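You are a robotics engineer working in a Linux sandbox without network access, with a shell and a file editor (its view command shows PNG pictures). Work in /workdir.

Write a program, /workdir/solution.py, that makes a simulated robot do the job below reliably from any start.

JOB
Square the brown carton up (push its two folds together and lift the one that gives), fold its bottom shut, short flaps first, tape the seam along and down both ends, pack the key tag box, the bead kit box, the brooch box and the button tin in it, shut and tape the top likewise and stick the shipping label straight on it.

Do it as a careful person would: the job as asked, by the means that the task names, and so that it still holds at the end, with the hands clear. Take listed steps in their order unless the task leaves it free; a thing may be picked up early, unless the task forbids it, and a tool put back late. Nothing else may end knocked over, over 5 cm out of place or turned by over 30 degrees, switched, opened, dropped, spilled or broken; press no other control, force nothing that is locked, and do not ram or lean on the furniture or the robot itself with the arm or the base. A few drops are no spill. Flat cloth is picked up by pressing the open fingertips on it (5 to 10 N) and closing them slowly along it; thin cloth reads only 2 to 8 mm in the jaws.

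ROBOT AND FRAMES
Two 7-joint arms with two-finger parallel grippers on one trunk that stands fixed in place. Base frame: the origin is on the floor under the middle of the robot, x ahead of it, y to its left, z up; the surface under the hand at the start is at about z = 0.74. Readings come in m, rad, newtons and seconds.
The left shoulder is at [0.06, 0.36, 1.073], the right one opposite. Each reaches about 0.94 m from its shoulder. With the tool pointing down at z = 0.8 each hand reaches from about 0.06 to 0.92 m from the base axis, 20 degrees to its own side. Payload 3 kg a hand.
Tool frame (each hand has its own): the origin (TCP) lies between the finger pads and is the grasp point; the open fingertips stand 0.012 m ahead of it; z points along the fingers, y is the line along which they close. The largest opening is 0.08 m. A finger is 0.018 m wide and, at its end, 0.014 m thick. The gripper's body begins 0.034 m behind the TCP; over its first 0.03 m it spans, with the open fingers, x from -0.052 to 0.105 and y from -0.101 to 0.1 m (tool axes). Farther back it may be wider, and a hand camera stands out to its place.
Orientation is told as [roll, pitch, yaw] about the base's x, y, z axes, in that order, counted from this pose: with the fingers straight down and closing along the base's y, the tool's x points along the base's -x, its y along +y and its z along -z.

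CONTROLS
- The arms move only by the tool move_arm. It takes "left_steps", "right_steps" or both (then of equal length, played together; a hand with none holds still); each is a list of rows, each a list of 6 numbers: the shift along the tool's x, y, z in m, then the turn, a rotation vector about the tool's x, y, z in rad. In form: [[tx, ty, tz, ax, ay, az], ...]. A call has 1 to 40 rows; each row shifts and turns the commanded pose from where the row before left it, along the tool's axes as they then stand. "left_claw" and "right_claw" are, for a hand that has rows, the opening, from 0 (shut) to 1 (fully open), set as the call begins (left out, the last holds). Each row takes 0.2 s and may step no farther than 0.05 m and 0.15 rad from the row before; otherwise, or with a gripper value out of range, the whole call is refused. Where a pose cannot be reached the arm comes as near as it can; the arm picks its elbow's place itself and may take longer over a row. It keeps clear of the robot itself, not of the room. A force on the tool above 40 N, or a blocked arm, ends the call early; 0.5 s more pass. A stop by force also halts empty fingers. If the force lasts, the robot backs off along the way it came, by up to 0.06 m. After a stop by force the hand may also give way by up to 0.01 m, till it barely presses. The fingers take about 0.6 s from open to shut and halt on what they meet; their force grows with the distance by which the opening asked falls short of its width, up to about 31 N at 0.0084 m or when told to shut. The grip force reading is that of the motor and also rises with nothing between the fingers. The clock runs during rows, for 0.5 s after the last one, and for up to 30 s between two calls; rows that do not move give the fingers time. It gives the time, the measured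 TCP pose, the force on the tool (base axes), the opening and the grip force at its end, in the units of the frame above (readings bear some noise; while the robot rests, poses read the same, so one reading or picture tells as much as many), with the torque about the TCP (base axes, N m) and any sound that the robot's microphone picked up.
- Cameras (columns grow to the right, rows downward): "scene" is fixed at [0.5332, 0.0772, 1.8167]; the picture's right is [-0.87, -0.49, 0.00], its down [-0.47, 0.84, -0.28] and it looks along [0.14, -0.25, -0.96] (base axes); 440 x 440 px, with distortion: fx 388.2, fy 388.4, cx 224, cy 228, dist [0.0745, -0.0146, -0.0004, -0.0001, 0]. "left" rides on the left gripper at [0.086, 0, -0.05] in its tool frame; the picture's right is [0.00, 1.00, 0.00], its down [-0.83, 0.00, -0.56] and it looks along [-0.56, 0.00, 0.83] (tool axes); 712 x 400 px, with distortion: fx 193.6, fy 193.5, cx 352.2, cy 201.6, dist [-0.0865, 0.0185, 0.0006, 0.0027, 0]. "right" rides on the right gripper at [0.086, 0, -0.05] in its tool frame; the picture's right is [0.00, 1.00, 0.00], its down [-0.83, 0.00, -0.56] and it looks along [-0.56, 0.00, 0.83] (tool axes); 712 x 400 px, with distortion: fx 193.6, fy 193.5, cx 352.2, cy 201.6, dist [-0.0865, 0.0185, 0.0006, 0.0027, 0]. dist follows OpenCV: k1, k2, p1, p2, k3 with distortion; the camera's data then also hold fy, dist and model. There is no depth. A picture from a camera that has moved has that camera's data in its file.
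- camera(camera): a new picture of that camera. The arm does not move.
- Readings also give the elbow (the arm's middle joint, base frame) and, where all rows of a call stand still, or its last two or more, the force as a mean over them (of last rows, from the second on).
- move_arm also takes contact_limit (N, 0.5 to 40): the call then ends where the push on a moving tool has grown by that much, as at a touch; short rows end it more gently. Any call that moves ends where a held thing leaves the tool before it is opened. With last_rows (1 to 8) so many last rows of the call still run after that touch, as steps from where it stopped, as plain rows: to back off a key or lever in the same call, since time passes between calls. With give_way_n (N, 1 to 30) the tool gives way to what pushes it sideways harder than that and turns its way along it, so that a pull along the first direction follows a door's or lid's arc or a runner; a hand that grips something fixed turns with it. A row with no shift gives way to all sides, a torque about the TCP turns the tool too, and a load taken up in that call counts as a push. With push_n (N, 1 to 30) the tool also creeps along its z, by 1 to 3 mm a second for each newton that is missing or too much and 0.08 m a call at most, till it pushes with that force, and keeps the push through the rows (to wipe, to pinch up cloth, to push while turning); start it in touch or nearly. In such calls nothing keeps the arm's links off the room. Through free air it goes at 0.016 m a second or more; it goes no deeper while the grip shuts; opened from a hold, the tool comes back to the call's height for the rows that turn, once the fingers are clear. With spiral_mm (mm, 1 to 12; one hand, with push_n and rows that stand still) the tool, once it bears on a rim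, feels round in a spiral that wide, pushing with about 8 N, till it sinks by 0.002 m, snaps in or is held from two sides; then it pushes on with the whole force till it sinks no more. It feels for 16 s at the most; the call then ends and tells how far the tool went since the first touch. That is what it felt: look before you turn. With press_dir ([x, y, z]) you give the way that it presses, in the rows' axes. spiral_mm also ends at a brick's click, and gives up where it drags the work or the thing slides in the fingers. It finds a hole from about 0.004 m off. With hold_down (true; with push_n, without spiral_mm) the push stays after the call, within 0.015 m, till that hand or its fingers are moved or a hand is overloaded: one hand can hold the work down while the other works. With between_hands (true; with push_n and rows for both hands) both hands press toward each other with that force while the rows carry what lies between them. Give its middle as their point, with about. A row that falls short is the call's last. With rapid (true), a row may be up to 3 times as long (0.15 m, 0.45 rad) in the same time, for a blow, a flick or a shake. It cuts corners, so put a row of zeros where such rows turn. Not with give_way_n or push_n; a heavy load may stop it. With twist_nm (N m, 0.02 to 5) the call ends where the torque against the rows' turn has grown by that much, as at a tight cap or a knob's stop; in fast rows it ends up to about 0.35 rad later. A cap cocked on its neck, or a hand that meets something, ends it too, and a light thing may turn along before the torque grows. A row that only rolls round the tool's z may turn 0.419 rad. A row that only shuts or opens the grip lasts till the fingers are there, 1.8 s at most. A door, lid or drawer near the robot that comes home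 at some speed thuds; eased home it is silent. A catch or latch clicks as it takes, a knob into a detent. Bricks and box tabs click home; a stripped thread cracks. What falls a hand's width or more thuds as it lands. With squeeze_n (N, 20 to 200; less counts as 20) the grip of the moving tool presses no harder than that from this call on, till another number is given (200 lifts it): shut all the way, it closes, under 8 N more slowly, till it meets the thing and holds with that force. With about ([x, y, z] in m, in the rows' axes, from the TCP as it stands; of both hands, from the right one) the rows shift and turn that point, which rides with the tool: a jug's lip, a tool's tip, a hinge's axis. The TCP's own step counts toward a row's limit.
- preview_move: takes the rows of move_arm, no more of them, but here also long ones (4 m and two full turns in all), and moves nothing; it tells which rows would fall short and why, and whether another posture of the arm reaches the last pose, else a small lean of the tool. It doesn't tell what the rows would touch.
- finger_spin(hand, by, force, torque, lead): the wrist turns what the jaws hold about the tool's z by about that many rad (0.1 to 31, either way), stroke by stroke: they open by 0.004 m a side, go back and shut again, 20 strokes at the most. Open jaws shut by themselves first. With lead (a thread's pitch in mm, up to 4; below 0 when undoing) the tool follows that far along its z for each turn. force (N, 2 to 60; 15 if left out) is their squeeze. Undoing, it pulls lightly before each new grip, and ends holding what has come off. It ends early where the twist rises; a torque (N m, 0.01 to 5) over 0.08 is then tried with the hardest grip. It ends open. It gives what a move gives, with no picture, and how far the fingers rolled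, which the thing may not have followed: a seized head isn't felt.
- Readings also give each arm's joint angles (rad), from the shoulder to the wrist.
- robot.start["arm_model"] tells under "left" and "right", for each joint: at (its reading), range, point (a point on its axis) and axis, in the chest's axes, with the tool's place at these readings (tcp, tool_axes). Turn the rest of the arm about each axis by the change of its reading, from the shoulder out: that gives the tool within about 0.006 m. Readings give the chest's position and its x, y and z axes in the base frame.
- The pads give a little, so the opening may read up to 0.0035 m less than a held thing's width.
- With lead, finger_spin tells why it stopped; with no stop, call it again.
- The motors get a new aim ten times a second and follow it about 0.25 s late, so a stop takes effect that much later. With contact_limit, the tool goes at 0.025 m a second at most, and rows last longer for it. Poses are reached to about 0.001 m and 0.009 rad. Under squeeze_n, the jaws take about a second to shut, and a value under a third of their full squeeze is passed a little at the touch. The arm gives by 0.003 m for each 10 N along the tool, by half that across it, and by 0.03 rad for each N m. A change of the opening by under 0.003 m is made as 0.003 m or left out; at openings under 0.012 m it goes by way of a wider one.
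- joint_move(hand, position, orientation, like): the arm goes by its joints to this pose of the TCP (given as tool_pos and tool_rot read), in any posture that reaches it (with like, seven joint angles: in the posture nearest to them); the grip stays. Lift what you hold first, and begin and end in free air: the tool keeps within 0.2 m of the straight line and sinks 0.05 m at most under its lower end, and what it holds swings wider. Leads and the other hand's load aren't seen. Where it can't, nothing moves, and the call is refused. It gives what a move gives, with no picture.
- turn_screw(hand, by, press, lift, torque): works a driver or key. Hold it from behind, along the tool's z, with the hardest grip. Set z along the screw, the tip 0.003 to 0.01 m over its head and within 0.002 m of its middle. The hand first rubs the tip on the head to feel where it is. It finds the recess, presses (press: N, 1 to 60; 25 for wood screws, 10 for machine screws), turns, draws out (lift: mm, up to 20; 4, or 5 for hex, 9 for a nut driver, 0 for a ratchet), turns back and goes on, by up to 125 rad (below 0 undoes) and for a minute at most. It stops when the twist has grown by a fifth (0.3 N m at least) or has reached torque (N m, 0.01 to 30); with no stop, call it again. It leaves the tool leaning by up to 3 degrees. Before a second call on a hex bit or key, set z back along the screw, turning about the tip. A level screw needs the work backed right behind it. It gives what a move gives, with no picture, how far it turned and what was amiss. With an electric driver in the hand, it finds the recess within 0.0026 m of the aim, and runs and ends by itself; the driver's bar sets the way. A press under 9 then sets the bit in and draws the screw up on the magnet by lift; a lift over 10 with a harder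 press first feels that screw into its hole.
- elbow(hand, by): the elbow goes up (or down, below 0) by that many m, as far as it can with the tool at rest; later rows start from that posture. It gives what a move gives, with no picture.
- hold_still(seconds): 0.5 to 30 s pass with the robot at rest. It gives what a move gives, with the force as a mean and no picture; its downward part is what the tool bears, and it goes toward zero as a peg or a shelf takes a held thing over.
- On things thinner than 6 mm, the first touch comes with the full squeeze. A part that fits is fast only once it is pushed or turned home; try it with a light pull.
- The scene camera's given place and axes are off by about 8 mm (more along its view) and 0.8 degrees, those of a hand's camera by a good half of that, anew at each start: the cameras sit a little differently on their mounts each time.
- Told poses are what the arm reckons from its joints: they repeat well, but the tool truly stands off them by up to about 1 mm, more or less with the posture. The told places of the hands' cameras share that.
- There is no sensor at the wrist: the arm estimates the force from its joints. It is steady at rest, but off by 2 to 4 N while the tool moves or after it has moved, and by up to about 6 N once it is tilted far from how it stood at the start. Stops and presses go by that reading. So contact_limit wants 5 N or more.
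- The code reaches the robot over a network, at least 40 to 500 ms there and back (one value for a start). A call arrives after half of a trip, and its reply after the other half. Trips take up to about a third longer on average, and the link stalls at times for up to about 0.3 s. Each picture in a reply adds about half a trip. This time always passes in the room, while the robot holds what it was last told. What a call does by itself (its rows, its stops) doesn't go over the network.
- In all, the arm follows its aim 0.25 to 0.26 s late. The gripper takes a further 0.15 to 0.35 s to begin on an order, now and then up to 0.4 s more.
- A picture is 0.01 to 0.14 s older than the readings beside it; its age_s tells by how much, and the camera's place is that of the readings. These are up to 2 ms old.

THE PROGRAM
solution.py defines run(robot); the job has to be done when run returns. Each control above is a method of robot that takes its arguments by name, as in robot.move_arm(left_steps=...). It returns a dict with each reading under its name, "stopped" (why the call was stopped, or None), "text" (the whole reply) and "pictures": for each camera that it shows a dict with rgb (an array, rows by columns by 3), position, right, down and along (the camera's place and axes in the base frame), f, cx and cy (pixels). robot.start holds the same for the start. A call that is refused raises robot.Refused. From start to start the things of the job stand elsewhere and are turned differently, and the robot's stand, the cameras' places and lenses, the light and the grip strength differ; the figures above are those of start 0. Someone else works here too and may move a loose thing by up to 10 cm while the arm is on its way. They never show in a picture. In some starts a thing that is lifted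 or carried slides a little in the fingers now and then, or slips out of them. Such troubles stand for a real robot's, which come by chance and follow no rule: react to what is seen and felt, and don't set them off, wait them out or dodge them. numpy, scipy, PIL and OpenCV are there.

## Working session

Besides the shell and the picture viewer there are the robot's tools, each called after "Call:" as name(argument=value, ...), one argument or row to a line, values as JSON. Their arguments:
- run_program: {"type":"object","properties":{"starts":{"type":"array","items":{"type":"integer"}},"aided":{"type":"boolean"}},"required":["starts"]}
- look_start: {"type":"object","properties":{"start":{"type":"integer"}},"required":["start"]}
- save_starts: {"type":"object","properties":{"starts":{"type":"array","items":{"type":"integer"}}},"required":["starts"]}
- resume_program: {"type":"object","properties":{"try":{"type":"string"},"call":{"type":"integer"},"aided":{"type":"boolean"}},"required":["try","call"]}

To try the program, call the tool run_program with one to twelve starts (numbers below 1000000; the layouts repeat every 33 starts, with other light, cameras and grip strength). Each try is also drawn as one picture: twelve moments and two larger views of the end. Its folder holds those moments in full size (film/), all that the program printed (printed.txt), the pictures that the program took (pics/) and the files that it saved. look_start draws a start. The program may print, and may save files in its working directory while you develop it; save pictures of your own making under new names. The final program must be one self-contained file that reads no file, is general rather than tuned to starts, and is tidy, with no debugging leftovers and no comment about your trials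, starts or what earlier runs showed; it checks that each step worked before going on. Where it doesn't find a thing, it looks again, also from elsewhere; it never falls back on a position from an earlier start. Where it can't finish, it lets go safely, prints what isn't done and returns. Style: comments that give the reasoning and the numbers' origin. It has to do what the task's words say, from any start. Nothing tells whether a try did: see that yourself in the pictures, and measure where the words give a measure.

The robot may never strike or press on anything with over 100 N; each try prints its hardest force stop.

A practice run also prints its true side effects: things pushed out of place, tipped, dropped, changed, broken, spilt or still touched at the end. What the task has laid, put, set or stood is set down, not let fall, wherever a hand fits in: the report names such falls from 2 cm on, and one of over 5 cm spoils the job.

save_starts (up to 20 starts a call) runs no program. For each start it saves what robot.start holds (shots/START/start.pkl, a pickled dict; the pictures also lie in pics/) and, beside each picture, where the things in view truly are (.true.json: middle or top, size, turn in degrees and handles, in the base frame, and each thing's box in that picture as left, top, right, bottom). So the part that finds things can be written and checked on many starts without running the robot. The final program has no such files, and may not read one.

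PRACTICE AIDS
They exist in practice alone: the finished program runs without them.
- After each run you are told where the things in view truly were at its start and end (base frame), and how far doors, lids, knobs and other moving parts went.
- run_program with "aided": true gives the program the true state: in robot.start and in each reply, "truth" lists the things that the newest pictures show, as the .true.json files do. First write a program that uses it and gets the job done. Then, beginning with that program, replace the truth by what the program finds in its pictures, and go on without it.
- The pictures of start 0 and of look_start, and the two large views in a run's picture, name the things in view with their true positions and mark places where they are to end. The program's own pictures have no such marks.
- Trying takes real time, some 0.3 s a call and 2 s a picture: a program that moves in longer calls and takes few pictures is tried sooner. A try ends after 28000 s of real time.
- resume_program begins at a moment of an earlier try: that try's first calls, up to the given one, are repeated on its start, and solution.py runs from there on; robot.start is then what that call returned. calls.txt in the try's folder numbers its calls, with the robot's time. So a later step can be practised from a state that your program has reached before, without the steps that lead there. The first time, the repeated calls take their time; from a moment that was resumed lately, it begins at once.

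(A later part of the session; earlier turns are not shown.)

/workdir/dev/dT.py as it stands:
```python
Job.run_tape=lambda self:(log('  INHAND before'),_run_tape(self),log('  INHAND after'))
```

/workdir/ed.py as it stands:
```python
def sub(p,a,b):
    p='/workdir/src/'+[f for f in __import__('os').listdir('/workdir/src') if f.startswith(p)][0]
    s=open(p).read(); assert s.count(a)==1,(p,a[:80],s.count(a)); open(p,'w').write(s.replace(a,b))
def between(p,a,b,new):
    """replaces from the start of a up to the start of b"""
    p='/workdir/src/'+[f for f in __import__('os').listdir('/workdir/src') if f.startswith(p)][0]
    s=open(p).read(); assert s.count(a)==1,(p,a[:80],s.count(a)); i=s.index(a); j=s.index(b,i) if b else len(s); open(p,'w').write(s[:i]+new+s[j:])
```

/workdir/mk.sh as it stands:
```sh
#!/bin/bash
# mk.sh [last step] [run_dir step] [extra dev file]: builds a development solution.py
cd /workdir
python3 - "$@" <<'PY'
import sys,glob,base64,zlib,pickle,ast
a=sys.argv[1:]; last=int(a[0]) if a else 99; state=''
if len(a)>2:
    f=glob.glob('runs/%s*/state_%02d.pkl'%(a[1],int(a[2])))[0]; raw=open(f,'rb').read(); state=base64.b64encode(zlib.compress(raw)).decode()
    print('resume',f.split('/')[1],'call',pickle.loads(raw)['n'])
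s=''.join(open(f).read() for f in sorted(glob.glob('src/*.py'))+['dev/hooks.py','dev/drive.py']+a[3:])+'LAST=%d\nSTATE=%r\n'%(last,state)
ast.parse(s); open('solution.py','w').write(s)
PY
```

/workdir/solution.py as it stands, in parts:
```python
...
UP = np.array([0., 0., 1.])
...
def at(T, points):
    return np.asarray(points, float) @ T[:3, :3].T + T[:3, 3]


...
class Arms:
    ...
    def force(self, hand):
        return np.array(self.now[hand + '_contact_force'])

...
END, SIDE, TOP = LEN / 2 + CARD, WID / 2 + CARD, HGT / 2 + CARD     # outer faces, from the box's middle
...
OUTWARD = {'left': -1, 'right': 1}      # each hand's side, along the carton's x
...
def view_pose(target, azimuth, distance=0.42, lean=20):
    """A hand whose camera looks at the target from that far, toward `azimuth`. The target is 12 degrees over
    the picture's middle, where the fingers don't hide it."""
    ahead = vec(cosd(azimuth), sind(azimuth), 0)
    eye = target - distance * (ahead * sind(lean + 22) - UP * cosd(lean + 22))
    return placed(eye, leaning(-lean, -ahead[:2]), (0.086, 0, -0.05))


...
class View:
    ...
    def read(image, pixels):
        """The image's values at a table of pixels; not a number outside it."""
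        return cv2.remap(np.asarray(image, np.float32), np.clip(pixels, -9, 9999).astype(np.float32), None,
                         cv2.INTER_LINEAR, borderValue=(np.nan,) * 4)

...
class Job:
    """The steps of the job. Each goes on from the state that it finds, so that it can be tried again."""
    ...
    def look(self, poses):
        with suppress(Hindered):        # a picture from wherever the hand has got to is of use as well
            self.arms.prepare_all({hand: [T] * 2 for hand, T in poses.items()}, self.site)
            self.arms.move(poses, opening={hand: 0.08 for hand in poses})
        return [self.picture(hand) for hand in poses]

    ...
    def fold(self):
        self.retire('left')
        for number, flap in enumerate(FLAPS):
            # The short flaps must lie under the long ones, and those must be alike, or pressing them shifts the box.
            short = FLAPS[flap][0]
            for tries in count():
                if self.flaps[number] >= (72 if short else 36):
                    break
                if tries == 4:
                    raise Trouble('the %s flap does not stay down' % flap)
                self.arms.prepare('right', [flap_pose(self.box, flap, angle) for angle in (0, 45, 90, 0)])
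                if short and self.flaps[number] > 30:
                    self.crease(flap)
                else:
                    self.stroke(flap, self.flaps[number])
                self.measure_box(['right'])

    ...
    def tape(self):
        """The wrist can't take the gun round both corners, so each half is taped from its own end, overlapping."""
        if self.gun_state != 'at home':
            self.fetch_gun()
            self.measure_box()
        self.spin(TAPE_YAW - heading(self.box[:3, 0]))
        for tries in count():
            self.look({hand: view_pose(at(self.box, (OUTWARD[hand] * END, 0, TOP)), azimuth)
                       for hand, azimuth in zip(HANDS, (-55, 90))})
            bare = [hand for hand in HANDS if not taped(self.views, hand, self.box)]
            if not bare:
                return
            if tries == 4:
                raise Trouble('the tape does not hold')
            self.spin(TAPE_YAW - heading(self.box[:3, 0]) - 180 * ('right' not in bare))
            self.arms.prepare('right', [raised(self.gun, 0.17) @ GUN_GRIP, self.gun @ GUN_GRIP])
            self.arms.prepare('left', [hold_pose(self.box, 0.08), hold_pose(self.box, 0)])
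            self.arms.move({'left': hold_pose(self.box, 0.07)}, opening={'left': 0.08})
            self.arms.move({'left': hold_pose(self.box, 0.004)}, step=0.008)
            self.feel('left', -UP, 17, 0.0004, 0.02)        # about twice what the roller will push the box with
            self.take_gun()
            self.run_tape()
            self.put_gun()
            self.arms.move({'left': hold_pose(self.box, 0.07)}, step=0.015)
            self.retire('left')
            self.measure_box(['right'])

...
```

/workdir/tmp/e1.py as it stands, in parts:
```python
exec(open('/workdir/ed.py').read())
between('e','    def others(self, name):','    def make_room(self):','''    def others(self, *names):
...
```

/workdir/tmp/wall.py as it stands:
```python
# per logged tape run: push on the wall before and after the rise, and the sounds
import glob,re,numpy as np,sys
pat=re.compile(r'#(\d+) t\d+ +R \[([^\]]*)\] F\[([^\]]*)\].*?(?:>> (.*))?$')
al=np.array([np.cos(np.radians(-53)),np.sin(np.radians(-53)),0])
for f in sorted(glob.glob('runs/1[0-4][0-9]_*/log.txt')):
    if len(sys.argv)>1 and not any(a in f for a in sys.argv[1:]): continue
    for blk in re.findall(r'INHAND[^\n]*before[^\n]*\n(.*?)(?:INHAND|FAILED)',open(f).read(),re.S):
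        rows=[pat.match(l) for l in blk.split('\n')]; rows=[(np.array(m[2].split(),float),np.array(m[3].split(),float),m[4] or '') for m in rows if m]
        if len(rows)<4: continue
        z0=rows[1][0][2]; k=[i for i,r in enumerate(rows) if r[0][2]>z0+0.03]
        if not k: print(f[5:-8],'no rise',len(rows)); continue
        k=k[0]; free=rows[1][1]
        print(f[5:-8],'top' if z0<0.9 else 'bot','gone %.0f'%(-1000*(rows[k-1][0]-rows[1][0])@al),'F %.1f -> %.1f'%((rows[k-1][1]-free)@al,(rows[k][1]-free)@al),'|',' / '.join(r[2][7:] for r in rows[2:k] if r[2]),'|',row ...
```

```bash
cd /workdir; python3 - <<'E'
exec(open('/workdir/ed.py').read())
sub('e','''view_pose(at(self.box, (OUTWARD[hand] * END, 0, TOP)), azimuth)
''','''view_pose(at(self.box, (OUTWARD[hand] * END, 0, TOP)), azimuth, lean=30)
''')
sub('e','''        for tries in count():
            self.look({hand: view_pose(at(self.box, (OUTWARD''','''        for tries in count():
            # Seen at a flat angle, tape mirrors the table and hardly shows, so each hand faces its end.
            self.look({hand: view_pose(at(self.box, (OUTWARD''')
E
cat > dev/dT2.py <<'E'
_feel=Job.feel; FIRST=[True]
def feel(self,hand,direction,force,give,reach):
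    if hand=='right' and abs(direction[2])<0.1 and FIRST[0]:
        FIRST[0]=False; mv=self.arms.move
        def once(*a,**k):
            r=mv(*a,**k); self.arms.sounds+='rip'; self.arms.move=mv; return r
        self.arms.move=once; return 0
    return _feel(self,hand,direction,force,give,reach)
Job.feel=feel
E
cat src/*.py > solution.py; cd tmp; (timeout 280 python3 world.py 1 10 1 9 18 28 2>&1 | cut -c1-330) & (timeout 280 python3 world.py 1 10 1 4 13 23 2>&1 | cut -c1-330); wait; cd ..; ./mk.sh 9 141_start112 9 dev/dT.py dev/dT2.py
```

```text
== 4/1 site [ 0.54 -0.09] but(0.65,0.22) key(0.48,0.26) bea(0.58,0.30) bro(0.76,0.20)  (71s)
     approach<take_gun r free(6) 0.071
     grip_gun<take_gun r free(6) 0.075
     take_gun<tape r free(6) 0.054
== 13/1 site [ 0.56 -0.09] but(0.60,0.26) bro(0.48,0.26) bea(0.70,0.24) key(0.67,0.34)  (72s)
     run_tape<tape r free(5) 0.021
     rake<draw_out l/key tag box -0.003
== 23/1 site [ 0.54 -0.15] bea(0.51,0.20) but(0.60,0.38)  (32s)
     square_up r/gun 0.000
     roll<turn_over l/feeder 0.003
== 9/1 site [ 0.58 -0.1 ] but(0.48,0.26) bea(0.68,0.26) bro(0.79,0.32)  (71s)
     run_tape<tape r free(5) 0.054
     rake<draw_out l/brooch box -0.003
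== 18/1 site [ 0.55 -0.1 ] bro(0.55,0.34) key(0.64,0.38) bea(0.49,0.26)  (72s)
     look<seek gap body/crank 0.010
     drag<make_room l/feeder -0.004
== 28/1 site [ 0.62 -0.11] but(0.60,0.22) bro(0.74,0.20) key(0.69,0.28) bea(0.57,0.32)  (32s)
     square_up gap j6/j6 0.017
resume 141_start112 call 566
```

Call:
resume_program(
  try="141_start112",
  call=566,
)

```text
start 112: the program ran to its end; ended at 1689 s after 221 calls; force stops 0; side effects: none; picture: runs/143_start112/film.png
truly, at the start (base frame, m): brown carton middle [0.625, -0.175, 0.742], turned -90.0 degrees; key tag box middle [0.713, 0.14, 0.754], turned -6.0 degrees; brown carton inside top [0.58, -0.175, 0.818], turned -90.0 degrees; bead kit box middle [0.518, -0.006, 0.757], turned 67.0 degrees; brooch box middle [0.457, 0.146, 0.756], turned 78.0 degrees; button tin middle [0.597, 0.182, 0.754], turned 148.0 degrees; shipping label middle [0.76, 0.04, 0.815], turned -90.0 degrees; brown carton back bottom flap middle [0.536, -0.325, 0.751], turned to 0.0 degrees (shut 90.0, open 0.0); brown carton front bottom flap middle [0.536, -0.175, 0.742], turned to 0.0 degrees (shut 90.0, open 0.0); brown carton back wall middle [0.625, -0.325, 0.751], turned to 178.0 degrees (shut 90.0, open 0.0); brown carton left bottom flap middle [0.54, -0.14, 0.748], turned to 0.0 degrees (shut 90.0, open 0.0); brown carton left wall middle [0.625, -0.14, 0.748], turned to 2.0 degrees (shut 90.0, open 0.0); brown carton back top flap middle [0.714, -0.325, 0.751], turned to 0.0 degrees (shut 90.0, open 0.0); brown carton front top flap middle [0.714, -0.175, 0.742], turned to 0.0 degrees (shut 90.0, open 0.0); brown carton left top flap middle [0.71, -0.14, 0.748], turned to 0.0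 degrees (shut 90.0, open 0.0); red tape gun middle [0.639, -0.556, 0.769], turned 10.0 degrees
truly, at the end (base frame, m): brown carton middle [0.613, -0.062, 0.792], turned -54.0 degrees; shipping label middle [0.76, 0.04, 0.815], turned -90.0 degrees; red tape gun middle [0.639, -0.555, 0.769], turned 11.0 degrees; brown carton right top flap middle [0.594, -0.168, 0.839], turned to 90.0 degrees (shut 90.0, open 0.0); brown carton left top flap middle [0.509, -0.047, 0.839], turned to 90.0 degrees (shut 90.0, open 0.0); brown carton left wall middle [0.486, -0.017, 0.792], turned to 88.9 degrees (shut 90.0, open 0.0); brown carton right wall middle [0.617, -0.199, 0.792], turned to 88.9 degrees (shut 90.0, open 0.0); brown carton back top flap middle [0.521, -0.131, 0.843], turned to 90.3 degrees (shut 90.0, open 0.0); brown carton front top flap middle [0.582, -0.084, 0.843], turned to 90.3 degrees (shut 90.0, open 0.0); brown carton back wall middle [0.49, -0.153, 0.792], turned to 91.1 degrees (shut 90.0, open 0.0)
truly, parts that move: brown carton back bottom flap turns from 90 (shut) to 0 (open) degrees: 0 at the start, -0.8 to 90.3 on the way, 90 at the end; brown carton front bottom flap turns from 90 (shut) to 0 (open) degrees: 0 at the start, 0 to 90.4 on the way, 90 at the end; brown carton back wall turns from 90 (shut) to 0 (open) degrees: 178 at the start, 45 to 178 on the way, 91.1 at the end; brown carton left bottom flap turns from 90 (shut) to 0 (open) degrees: 0 at the start, 0 to 152.6 on the way, 89.7 at the end; brown carton left wall turns from 90 (shut) to 0 (open) degrees: 2 at the start, 2 to 135 on the way, 88.9 at the end; brown carton back top flap turns from 90 (shut) to 0 (open) degrees: 0 at the start, -0.9 to 90.3 on the way,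 90.3 at the end; brown carton front top flap turns from 90 (shut) to 0 (open) degrees: 0 at the start, -125.9 to 90.3 on the way, 90.3 at the end; brown carton left top flap turns from 90 (shut) to 0 (open) degrees: 0 at the start, 0 to 151.5 on the way, 90 at the end
```

```bash
cd /workdir; L=runs/143_start112/log.txt; grep "CHECK\|FAILED" $L | cut -c1-120; python3 tmp/wall.py 143_; grep -B16 "INHAND before" $L | grep " L \[" | sed 's/ q\[[^]]*\]//g; s/ w0.0[0-9]*//g' | cut -c1-80; grep -A12 "INHAND before" $L | sed 's/ q\[[^]]*\]//g; s/ w0.0[0-9]*//g' | tail -28
```

```text
  CHECK#587 tape_on seam -1 share 0.41 diff [0.28 0.24 0.26 0.35 0.01 -0 0.02 0.01 0 0 -0]
  CHECK#587 tape_on wall -1 share 0.00 diff [-0 -0 -0.01 -0.01 -0.01 -0.01 -0.01 -0]
  CHECK#587 tape_on seam +1 share 0.27 diff [0.28 0.37 0.16 -0 0 -0 -0.01 0.01 0 -0.01 -0]
  CHECK#587 tape_on wall +1 share 0.00 diff [0 -0.02 -0.02 -0.02 -0.01 -0.01 -0 -0]
  CHECK#636 tape_on seam -1 share 0.45 diff [0.2 0.2 0.21 0.2 0.12 0.01 0 0 -0 0 -0]
  CHECK#636 tape_on wall -1 share 0.00 diff [-0 -0.01 -0.01 -0 -0.01 -0.01 -0.01 0]
  CHECK#636 tape_on seam +1 share 1.00 diff [0.2 0.2 0.19 0.2 0.2 0.19 0.19 0.19 0.19 0.2 0.22]
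  CHECK#636 tape_on wall +1 share 0.00 diff [0.01 -0.01 -0.02 -0.01 -0 0 0.01 0.02]
  CHECK#690 tape_on seam -1 share 0.45 diff [0.21 0.2 0.2 0.21 0.11 0.01 -0.01 -0.01 -0.01 0 0.01]
  CHECK#690 tape_on wall -1 share 0.00 diff [-0.01 -0.01 -0.01 -0.01 -0.01 -0.01 -0.01 -0.01]
  CHECK#690 tape_on seam +1 share 1.00 diff [0.21 0.21 0.2 0.19 0.19 0.19 0.18 0.18 0.19 0.22 0.23]
  CHECK#690 tape_on wall +1 share 1.00 diff [0.15 0.15 0.15 0.15 0.16 0.16 0.16 0.15]
  CHECK#787 tape_on seam -1 share 1.00 diff [0.2 0.2 0.2 0.21 0.19 0.2 0.2 0.2 0.21 0.2 0.22]
  CHECK#787 tape_on wall -1 share 1.00 diff [0.2 0.21 0.2 0.2 0.2 0.2 0.2 0.2]
  CHECK#787 tape_on seam +1 share 1.00 diff [0.2 0.2 0.21 0.21 0.2 0.2 0.21 0.2 0.2 0.21 0.23]
  CHECK#787 tape_on wall +1 share 1.00 diff [0.16 0.15 0.14 0.13 0.13 0.14 0.15 0.15]
143_start112 bot gone 0 F 0.0 -> 2.3 |  |  | 
143_start112 top gone 12 F 8.0 -> 5.4 | rip / snap, rip | snap, rip, rip | 
143_start112 top gone 11 F 8.9 -> 7.6 | rip / snap, rip | snap, rip, rip | 
#592 t1275  L [0.495 -0.031 0.868] F[-0.2 -0.1 9.7] 
#593 t1276  L [0.495 -0.031 0.868] F[0 -0.2 9.9] 
#594 t1277  L [0.496 -0.031 0.865] F[-0.9 -0.6 11.7] 
#595 t1278  L [0.495 -0.032 0.862] F[-0.9 -0.3 14.2] 
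#596 t1279  L [0.495 -0.032 0.859] F[-0.4 -2.2 17.8] 
#597 t1280  L [0.495 -0.032 0.859] F[0.8 -1.6 25.2] 
#598 t1282  L [0.494 -0.032 0.859] F[-1.2 -0.5 28.1] 
#640 t1388 joint_move L [0.496 -0.031 1.1] F[-0.8 -2 0.7] 
#641 t1390  L [0.496 -0.031 0.932] F[0.2 1.4 0.8] 
#642 t1392  L [0.496 -0.032 0.865] F[-1.7 -0.1 0.2] 
#643 t1393  L [0.496 -0.032 0.865] F[-1.5 0 -0.1] 
#644 t1394  L [0.496 -0.032 0.861] F[-0.9 1 -0.5] 
#645 t1396  L [0.496 -0.032 0.86] F[-0.6 0.9 7.7] 
#646 t1397  L [0.496 -0.032 0.859] F[-0.8 1.8 16] 
#738 t1582  L [0.497 -0.034 0.931] F[-0.4 -1.6 0.8] 
#739 t1584  L [0.497 -0.034 0.865] F[-0.7 -1 1.7] 
#740 t1585  L [0.497 -0.034 0.865] F[-0.5 -0.7 1.8] 
#741 t1586  L [0.497 -0.034 0.861] F[-0.7 -0.9 1.5] 
#742 t1587  L [0.497 -0.034 0.86] F[-0.1 -0.7 8] 
#743 t1588  L [0.497 -0.034 0.859] F[0.2 -0.2 16.4] 
#744 t1590  L [0.497 -0.034 0.859] F[0.5 -0.2 19.1] 
--
  INHAND before
#656 t1426  R [0.727 -0.356 0.868] F[-1.2 -1.8 -4.8] 
#657 t1427  R [0.727 -0.356 0.868] F[-1.1 -2 -5.1] 
#658 t1428  R [0.725 -0.353 0.868] F[-1.3 -3.3 -5.3] 
#659 t1429  R [0.722 -0.349 0.867] F[-1 -2.7 -5.6] 
#660 t1430  R [0.72 -0.347 0.868] F[0.2 -4.1 -5] >> heard: rip
#661 t1432  R [0.719 -0.347 0.868] F[3.2 -8.8 -4.5] >> heard: snap, rip
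#662 t1434  R [0.719 -0.346 0.915] F[2.6 -6 -6.6] >> heard: snap, rip, rip
#663 t1438  R [0.646 -0.241 1.039] F[-0.6 -1.5 -4.4] 
#664 t1439  R [0.646 -0.241 1.039] F[-0.4 -1.3 -4.2] 
#665 t1441  R [0.646 -0.241 1.036] F[-0.7 -1 -4.1] 
#666 t1442  R [0.646 -0.241 1.033] F[-0.7 -0.5 -3.3] 
#667 t1443  R [0.646 -0.241 1.031] F[-0.3 -0.7 -0.5] >> heard: rip
--
  INHAND before
#754 t1619  R [0.728 -0.357 0.868] F[-1.5 -1.4 -4.7] 
#755 t1620  R [0.728 -0.357 0.869] F[-1.4 -1.4 -4.7] 
#756 t1621  R [0.726 -0.354 0.868] F[-1.4 -1.6 -5.7] 
#757 t1622  R [0.724 -0.351 0.868] F[-1.6 -1.9 -5.8] 
#758 t1623  R [0.722 -0.349 0.869] F[0.5 -4.2 -5] >> heard: rip
#759 t1624  R [0.72 -0.349 0.869] F[3.5 -8.8 -4.3] >> heard: snap, rip
#760 t1627  R [0.72 -0.348 0.916] F[3.2 -7.5 -4.9] >> heard: snap, rip, rip
#761 t1631  R [0.646 -0.242 1.039] F[-1.4 -2.3 -4.3] 
#762 t1632  R [0.647 -0.242 1.04] F[-1.3 -1.8 -4.1] 
#763 t1633  R [0.646 -0.243 1.036] F[-2.2 -2.1 -3.7] 
#764 t1634  R [0.647 -0.243 1.033] F[-1.9 -2.1 -3] 
#765 t1636  R [0.647 -0.243 1.031] F[-1.7 -1.4 -2.1] 
```

```bash
cd /workdir; python3 - <<'E'
exec(open('/workdir/ed.py').read())
sub('e','''            self.feel('left', -UP, 17, 0.0004, 0.02)        # about twice what the roller will push the box with
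''','''            # It is held down with twice the roller's push; the flaps' spring already makes up part of that.
            self.feel('left', -UP, 18 - self.arms.force('left')[2], 0.0004, 0.02)
''')
E
cat src/*.py > solution.py; awk 'length>120' solution.py | wc -l; python3 -c "import ast;ast.parse(open('solution.py').read())"; python3 -m pyflakes solution.py 2>/dev/null | head; cp -r src old/src_144; diff -r old/src_140 src
```

```text
0
diff -r old/src_140/d_eyes.py src/d_eyes.py
415,420c415,428
< def taped(views, box, end):
<     """Whether tape lies on both sides of that half of the seam. It is redder than the card by 0.2, except where a
<     lamp is mirrored in it, which is never at the same place in two views."""
<     points = at(box, [[(end * x, y, TOP) for x in sweep(0, 0.1, 0.01)] for y in (-0.008, 0.008, -0.05, 0.05)])
<     reds = [view.read(view.tint[..., 0], view.pixels(points)) for view in views]
<     return np.any([red[:2] > red[2:] + 0.07 for red in reds], 0).mean() > 0.85
---
> def tape_on(views, box, line):
>     """The share of a line on the box, given by x and z, that has tape on both sides. Tape is redder than the card
>     by 0.2, except where a lamp is mirrored in it, which is never at the same place in two views."""
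>     points = at(box, [[(x, y + aside, z) for x, z in line] for y in (-0.009, 0.009, -0.05, 0.05)
>                       for aside in sweep(-0.006, 0.006, 0.002)])       # bands, as a shaded wall is grainy
>     reds = [view.read(view.tint[..., 0], view.pixels(points)).reshape(4, -1, len(line)).mean(1) for view in views]
>     return np.any([red[:2] > red[2:] + 0.07 for red in reds], 0).mean()
> 
> 
> def taped(views, hand, box):
>     """Whether tape lies on that hand's half of the seam, and 4 cm down the end wall, which only that hand sees."""
>     end = OUTWARD[hand]
>     return min(tape_on(views.values(), box, [(end * x, TOP) for x in sweep(0, 0.1, 0.01)]),
>                tape_on([views[hand]], box, [(end * END, TOP - down) for down in sweep(0.012, 0.04, 0.004)])) > 0.85
diff -r old/src_140/e_job.py src/e_job.py
121,123c121,123
<     def feel(self, hand, direction, force, give, reach, sound=None):
<         """Goes on in that direction till the hand pushes with `force`, or till the sound is heard, and gives how far
<         that was. `give` is how far the hand yields to a newton."""
---
>     def feel(self, hand, direction, force, give, reach):
>         """Goes on in that direction till the hand pushes with `force`, and gives how far that was. `give` is how
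>         far the hand yields to a newton."""
128c128
<             if abs(missing) < 1.5 or sound and sound in self.arms.sounds:
---
>             if abs(missing) < 1.5:
653a654
>         self.spin(TAPE_YAW - heading(self.box[:3, 0]))
655c656,659
<             bare = [hand for hand in HANDS if not taped(self.views.values(), self.box, OUTWARD[hand])]
---
>             # Seen at a flat angle, tape mirrors the table and hardly shows, so each hand faces its end.
>             self.look({hand: view_pose(at(self.box, (OUTWARD[hand] * END, 0, TOP)), azimuth, lean=30)
>                        for hand, azimuth in zip(HANDS, (-55, 90))})
>             bare = [hand for hand in HANDS if not taped(self.views, hand, self.box)]
658c662
<             if tries == 3:
---
>             if tries == 4:
664c668,670
<             self.arms.move({'left': hold_pose(self.box, -0.007)}, step=0.008)
---
>             self.arms.move({'left': hold_pose(self.box, 0.004)}, step=0.008)
>             # It is held down with twice the roller's push; the flaps' spring already makes up part of that.
>             self.feel('left', -UP, 18 - self.arms.force('left')[2], 0.0004, 0.02)
706,708c712,713
<         arms.sounds = ''
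<         # The tape's end takes from about 6 N on, and then the tape is heard coming off the roll.
<         for force in (8, 11, 14):
---
>         # The tape's end holds from about 6 N on, and then the tape is heard coming off the roll on the way up.
>         for force in (9, 11, 14):
710c715,716
<             self.feel('right', -along, force, 0.0007, 0.03, 'rip')
---
>             self.feel('right', -along, force, 0.0007, 0.03)
>             arms.sounds = ''
```

Call:
run_program(
  starts=[114,115,116,117,118],
)

```text
start 114: the program ran to its end; ended at 2044 s after 955 calls; force stops 0; side effects: none; picture: runs/144_start114/film.png
truly, at the start (base frame, m): brown carton middle [0.623, -0.202, 0.742], turned -93.0 degrees; key tag box middle [0.573, 0.063, 0.754], turned 80.0 degrees; brown carton inside top [0.578, -0.2, 0.818], turned -93.0 degrees; bead kit box middle [0.567, 0.178, 0.757], turned 12.0 degrees; brooch box middle [0.735, 0.208, 0.756], turned -22.0 degrees; button tin middle [0.725, 0.06, 0.754], turned 59.0 degrees; shipping label middle [0.835, 0.037, 0.815], turned -117.0 degrees; brown carton front bottom flap middle [0.534, -0.198, 0.742], turned to 0.0 degrees (shut 90.0, open 0.0); brown carton left bottom flap middle [0.539, -0.163, 0.748], turned to 0.0 degrees (shut 90.0, open 0.0); brown carton back bottom flap middle [0.527, -0.347, 0.751], turned to 0.0 degrees (shut 90.0, open 0.0); brown carton left wall middle [0.624, -0.167, 0.748], turned to 2.0 degrees (shut 90.0, open 0.0); brown carton back wall middle [0.616, -0.351, 0.751], turned to 178.0 degrees (shut 90.0, open 0.0); label feeder middle [0.858, 0.026, 0.777], turned -117.0 degrees; brown carton left top flap middle [0.709, -0.17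, 0.748], turned to 0.0 degrees (shut 90.0, open 0.0); brown carton front top flap middle [0.711, -0.205, 0.742], turned to 0.0 degrees (shut 90.0, open 0.0); brown carton back top flap middle [0.705, -0.355, 0.751], turned to 0.0 degrees (shut 90.0, open 0.0)
truly, at the end (base frame, m): brown carton middle [0.628, -0.079, 0.792], turned -38.0 degrees; shipping label middle [0.554, -0.161, 0.845], turned -129.0 degrees
truly, parts that move: brown carton front bottom flap turns from 90 (shut) to 0 (open) degrees: 0 at the start, 0 to 90.3 on the way, 90 at the end; brown carton left bottom flap turns from 90 (shut) to 0 (open) degrees: 0 at the start, 0 to 150.1 on the way, 89.7 at the end; brown carton back bottom flap turns from 90 (shut) to 0 (open) degrees: 0 at the start, 0 to 90.3 on the way, 90 at the end; brown carton left wall turns from 90 (shut) to 0 (open) degrees: 2 at the start, 2 to 135 on the way, 89.7 at the end; brown carton back wall turns from 90 (shut) to 0 (open) degrees: 178 at the start, 45 to 178 on the way, 90.3 at the end; brown carton left top flap turns from 90 (shut) to 0 (open) degrees: 0 at the start, -0.1 to 148.5 on the way, 89.9 at the end; brown carton front top flap turns from 90 (shut) to 0 (open) degrees: 0 at the start, -126.4 to 90.3 on the way, 90.2 at the end; brown carton back top flap turns from 90 (shut) to 0 (open) degrees: 0 at the start, -0.6 to 90.3 on the way, 90.2 at the end
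Trouble in packing: the brooch box is not in the hand
Trouble in taping the top: what was held has left the hand
Trouble in taping the top: what was held has left the hand
The carton is packed, taped and labelled.

start 115: the program ran to its end; ended at 1787 s after 775 calls; force stops 0; side effects: none; picture: runs/144_start115/film.png
truly, at the start (base frame, m): brown carton middle [0.652, -0.139, 0.742], turned -104.0 degrees; key tag box middle [0.551, 0.067, 0.754], turned 151.0 degrees; brown carton inside top [0.609, -0.129, 0.818], turned -104.0 degrees; bead kit box middle [0.658, 0.201, 0.757], turned -176.0 degrees; brooch box middle [0.695, 0.092, 0.756], turned 142.0 degrees; button tin middle [0.543, 0.277, 0.754], turned 33.0 degrees; shipping label middle [0.816, 0.067, 0.815], turned -58.0 degrees; brown carton back bottom flap middle [0.531, -0.264, 0.751], turned to 0.0 degrees (shut 90.0, open 0.0); brown carton front bottom flap middle [0.566, -0.119, 0.742], turned to 0.0 degrees (shut 90.0, open 0.0); brown carton left bottom flap middle [0.578, -0.085, 0.748], turned to 0.0 degrees (shut 90.0, open 0.0); brown carton back wall middle [0.617, -0.285, 0.751], turned to 178.0 degrees (shut 90.0, open 0.0); brown carton left wall middle [0.661, -0.105, 0.748], turned to 2.0 degrees (shut 90.0, open 0.0); brown carton back top flap middle [0.703, -0.306, 0.751], turned to 0.0 degrees (shut 90.0, open 0.0); brown carton front top flap middle [0.739, -0.16, 0.742], turned to 0.0 degrees (shut 90.0, open 0.0); brown carton left top flap middle [0.743, -0.125, 0.748], turned to 0.0 degrees (shut 90.0, open 0.0); label feeder middle [0.838, 0.081, 0.777], turned -58.0 degrees
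truly, at the end (base frame, m): brown carton middle [0.628, -0.079, 0.792], turned -38.0 degrees; shipping label middle [0.553, -0.161, 0.845], turned -129.0 degrees
truly, parts that move: brown carton back bottom flap turns from 90 (shut) to 0 (open) degrees: 0 at the start, -1 to 90.3 on the way, 90 at the end; brown carton front bottom flap turns from 90 (shut) to 0 (open) degrees: 0 at the start, -0.1 to 90.3 on the way, 90 at the end; brown carton left bottom flap turns from 90 (shut) to 0 (open) degrees: 0 at the start, 0 to 149.8 on the way, 89.7 at the end; brown carton back wall turns from 90 (shut) to 0 (open) degrees: 178 at the start, 45 to 178 on the way, 90.2 at the end; brown carton left wall turns from 90 (shut) to 0 (open) degrees: 2 at the start, 2 to 135 on the way, 89.8 at the end; brown carton back top flap turns from 90 (shut) to 0 (open) degrees: 0 at the start, -0.8 to 90.3 on the way, 90.3 at the end; brown carton front top flap turns from 90 (shut) to 0 (open) degrees: 0 at the start, -126.2 to 90.3 on the way, 90.2 at the end; brown carton left top flap turns from 90 (shut) to 0 (open) degrees: 0 at the start, 0 to 146.3 on the way, 90 at the end
The carton is packed, taped and labelled.

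start 116: the program ran to its end; ended at 2664 s after 1167 calls; force stops 0; side effects: order label is still touched; picture: runs/144_start116/film.png
truly, at the start (base frame, m): brown carton middle [0.719, -0.185, 0.742], turned -95.0 degrees; key tag box middle [0.54, -0.035, 0.754], turned 29.0 degrees; brown carton inside top [0.674, -0.181, 0.818], turned -95.0 degrees; bead kit box middle [0.464, 0.138, 0.757], turned 68.0 degrees; brooch box middle [0.554, 0.152, 0.756], turned 80.0 degrees; button tin middle [0.684, 0.034, 0.754], turned -147.0 degrees; shipping label middle [0.657, 0.158, 0.815], turned -63.0 degrees; brown carton front bottom flap middle [0.63, -0.177, 0.742], turned to 0.0 degrees (shut 90.0, open 0.0); brown carton left bottom flap middle [0.637, -0.143, 0.748], turned to 0.0 degrees (shut 90.0, open 0.0); brown carton back bottom flap middle [0.617, -0.327, 0.751], turned to 0.0 degrees (shut 90.0, open 0.0); label feeder middle [0.68, 0.17, 0.777], turned -63.0 degrees; brown carton right bottom flap middle [0.618, -0.362, 0.744], turned to -0.0 degrees (shut 90.0, open 0.0); brown carton left wall middle [0.722, -0.15, 0.748], turned to 2.0 degrees (shut 90.0, open 0.0); brown carton back wall middle [0.705, -0.335, 0.751], turned to 178.0 degrees (shut 90.0, open 0.0); brown carton right wall middle [0.702, -0.37, 0.744], turned to 2.0 degrees (shut 90.0, open 0.0); brown carton left top flap middle [0.807, -0.158, 0.748], turned to 0.0 degrees (shut 90.0, open 0.0)
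truly, at the end (base frame, m): brown carton middle [0.624, -0.076, 0.792], turned -39.0 degrees; shipping label middle [0.374, 0.244, 1.107], turned -150.0 degrees
truly, parts that move: brown carton front bottom flap turns from 90 (shut) to 0 (open) degrees: 0 at the start, 0 to 90.3 on the way, 90 at the end; brown carton left bottom flap turns from 90 (shut) to 0 (open) degrees: 0 at the start, 0 to 149 on the way, 89.7 at the end; brown carton back bottom flap turns from 90 (shut) to 0 (open) degrees: 0 at the start, -1.3 to 90.3 on the way, 90 at the end; brown carton right bottom flap turns from 90 (shut) to 0 (open) degrees: -0 at the start, -0 to 148.5 on the way, 89.7 at the end; brown carton left wall turns from 90 (shut) to 0 (open) degrees: 2 at the start, 2 to 135 on the way, 89.5 at the end; brown carton back wall turns from 90 (shut) to 0 (open) degrees: 178 at the start, 45 to 178 on the way, 90.5 at the end; brown carton right wall turns from 90 (shut) to 0 (open) degrees: 2 at the start, 2 to 135 on the way, 89.5 at the end; brown carton left top flap turns from 90 (shut) to 0 (open) degrees: 0 at the start, -0.3 to 146.1 on the way, 90 at the end
Trouble in taping the bottom: what was held has left the hand
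Trouble in taping the bottom: stopped in row 21 (right hand): the arm was blocked (forearm on something outside); the commanded pose is now the measured one
Trouble in taping the bottom: stopped in row 20 (right hand): the arm was blocked (hand on something outside); the commanded pose is now the measured one
Trouble in taping the bottom: the tape gun does not come back to its place
Trouble in labelling: the label does not lie straight on the box
Trouble in labelling: the label does not lie straight on the box
Trouble in labelling: the label does not lie straight on the box
Trouble in labelling: the label does not lie straight on the box
Not done: labelling.

start 117: the program ran to its end; ended at 2062 s after 892 calls; force stops 0; side effects: none; picture: runs/144_start117/film.png
truly, at the start (base frame, m): key tag box middle [0.496, 0.105, 0.754], turned 123.0 degrees; brown carton inside top [0.709, -0.038, 0.818], turned -177.0 degrees; bead kit box middle [0.536, 0.214, 0.757], turned 97.0 degrees; brooch box middle [0.605, 0.191, 0.756], turned 95.0 degrees; button tin middle [0.641, 0.284, 0.754], turned -106.0 degrees; shipping label middle [0.76, 0.14, 0.815], turned -90.0 degrees; brown carton back top flap middle [0.566, -0.178, 0.751], turned to 0.0 degrees (shut 90.0, open 0.0); brown carton front top flap middle [0.715, -0.171, 0.742], turned to 0.0 degrees (shut 90.0, open 0.0); brown carton left top flap middle [0.75, -0.165, 0.748], turned to 0.0 degrees (shut 90.0, open 0.0); red tape gun middle [0.639, -0.456, 0.769], turned 10.0 degrees; brown carton back wall middle [0.562, -0.089, 0.751], turned to 178.0 degrees (shut 90.0, open 0.0); brown carton left wall middle [0.746, -0.08, 0.748], turned to 2.0 degrees (shut 90.0, open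 0.0); brown carton back bottom flap middle [0.557, 0.0, 0.751], turned to 0.0 degrees (shut 90.0, open 0.0); brown carton front bottom flap middle [0.707, 0.007, 0.742], turned to 0.0 degrees (shut 90.0, open 0.0); brown carton left bottom flap middle [0.742, 0.004, 0.748], turned to 0.0 degrees (shut 90.0, open 0.0); brown carton right bottom flap middle [0.522, -0.006, 0.744], turned to -0.0 degrees (shut 90.0, open 0.0)
truly, at the end (base frame, m): brown carton middle [0.626, -0.08, 0.792], turned -39.0 degrees; shipping label middle [0.557, -0.162, 0.845], turned -129.0 degrees
truly, parts that move: brown carton back top flap turns from 90 (shut) to 0 (open) degrees: 0 at the start, -0.7 to 90.3 on the way, 90.2 at the end; brown carton front top flap turns from 90 (shut) to 0 (open) degrees: 0 at the start, -127.6 to 90.3 on the way, 90.2 at the end; brown carton left top flap turns from 90 (shut) to 0 (open) degrees: 0 at the start, 0 to 145 on the way, 89.9 at the end; brown carton back wall turns from 90 (shut) to 0 (open) degrees: 178 at the start, 45 to 178 on the way, 90.3 at the end; brown carton left wall turns from 90 (shut) to 0 (open) degrees: 2 at the start, 2 to 135 on the way, 89.7 at the end; brown carton back bottom flap turns from 90 (shut) to 0 (open) degrees: 0 at the start, -0.9 to 90.3 on the way, 90 at the end; brown carton front bottom flap turns from 90 (shut) to 0 (open) degrees: 0 at the start, 0 to 90.3 on the way, 90 at the end; brown carton left bottom flap turns from 90 (shut) to 0 (open) degrees: 0 at the start, -0.1 to 148.2 on the way, 89.7 at the end
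Trouble in packing: what was held has left the hand
Trouble in packing: the bead kit box is not in the hand
The carton is packed, taped and labelled.

start 118: the program ran to its end; ended at 812 s after 327 calls; force stops 0; side effects: key tag box was let fall 2 cm into its place; picture: runs/144_start118/film.png
truly, at the start (base frame, m): brown carton middle [0.616, -0.253, 0.742], turned -77.0 degrees; key tag box middle [0.531, -0.008, 0.754], turned -65.0 degrees; brown carton inside top [0.572, -0.263, 0.818], turned -77.0 degrees; bead kit box middle [0.541, 0.203, 0.757], turned -135.0 degrees; brooch box middle [0.617, 0.103, 0.756], turned -2.0 degrees; button tin middle [0.64, -0.046, 0.754], turned -79.0 degrees; shipping label middle [0.82, -0.062, 0.815], turned -71.0 degrees; brown carton back bottom flap middle [0.563, -0.419, 0.751], turned to 0.0 degrees (shut 90.0, open 0.0); brown carton back wall middle [0.65, -0.399, 0.751], turned to 178.0 degrees (shut 90.0, open 0.0); brown carton front bottom flap middle [0.529, -0.273, 0.742], turned to 0.0 degrees (shut 90.0, open 0.0); brown carton left bottom flap middle [0.525, -0.238, 0.748], turned to 0.0 degrees (shut 90.0, open 0.0); brown carton left wall middle [0.608, -0.219, 0.748], turned to 2.0 degrees (shut 90.0, open 0.0); brown carton back top flap middle [0.736, -0.378, 0.751], turned to 0.0 degrees (shut 90.0, open 0.0); brown carton front top flap middle [0.702, -0.233, 0.742], turned to 0.0 degrees (shut 90.0, open 0.0); brown carton left top flap middle [0.69, -0.199, 0.748], turned to 0.0 degrees (shut 90.0, open 0.0); label feeder middle [0.844, -0.053, 0.777], turned -71.0 degrees
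truly, at the end (base frame, m): brown carton middle [0.616, -0.253, 0.742], turned -77.0 degrees; key tag box middle [0.618, 0.003, 0.754], turned -64.0 degrees; brown carton inside top [0.572, -0.263, 0.818], turned -77.0 degrees; bead kit box middle [0.548, 0.241, 0.757], turned 180.0 degrees; brooch box middle [0.617, 0.103, 0.756], turned -2.0 degrees; button tin middle [0.728, 0.2, 0.754], turned -80.0 degrees; shipping label middle [0.82, -0.062, 0.815], turned -71.0 degrees; label feeder middle [0.844, -0.053, 0.777], turned -71.0 degrees
truly, parts that move: brown carton back bottom flap turns from 90 (shut) to 0 (open) degrees: 0 at the start, 0 to 0 on the way, 0 at the end; brown carton back wall turns from 90 (shut) to 0 (open) degrees: 178 at the start, 178 to 178 on the way, 178 at the end; brown carton front bottom flap turns from 90 (shut) to 0 (open) degrees: 0 at the start, 0 to 0 on the way, 0 at the end; brown carton left bottom flap turns from 90 (shut) to 0 (open) degrees: 0 at the start, 0 to 0 on the way, 0 at the end; brown carton left wall turns from 90 (shut) to 0 (open) degrees: 2 at the start, 2 to 2 on the way, 2 at the end; brown carton back top flap turns from 90 (shut) to 0 (open) degrees: 0 at the start, 0 to 0 on the way, 0 at the end; brown carton front top flap turns from 90 (shut) to 0 (open) degrees: 0 at the start, 0 to 0 on the way, 0 at the end; brown carton left top flap turns from 90 (shut) to 0 (open) degrees: 0 at the start, 0 to 0 on the way, 0 at the end
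Trouble in making room: the key tag box is not in the hand
Trouble in making room: what was held has left the hand
Trouble in making room: the key tag box is not to be seen
Trouble in making room: the key tag box is not to be seen
Trouble in making room: the key tag box is not to be seen
Trouble in making room: the key tag box is not to be seen
Not done: making room, squaring the carton up, standing it bottom up, folding the bottom, taping the bottom, turning it over, packing, folding the top, taping the top, labelling.
```

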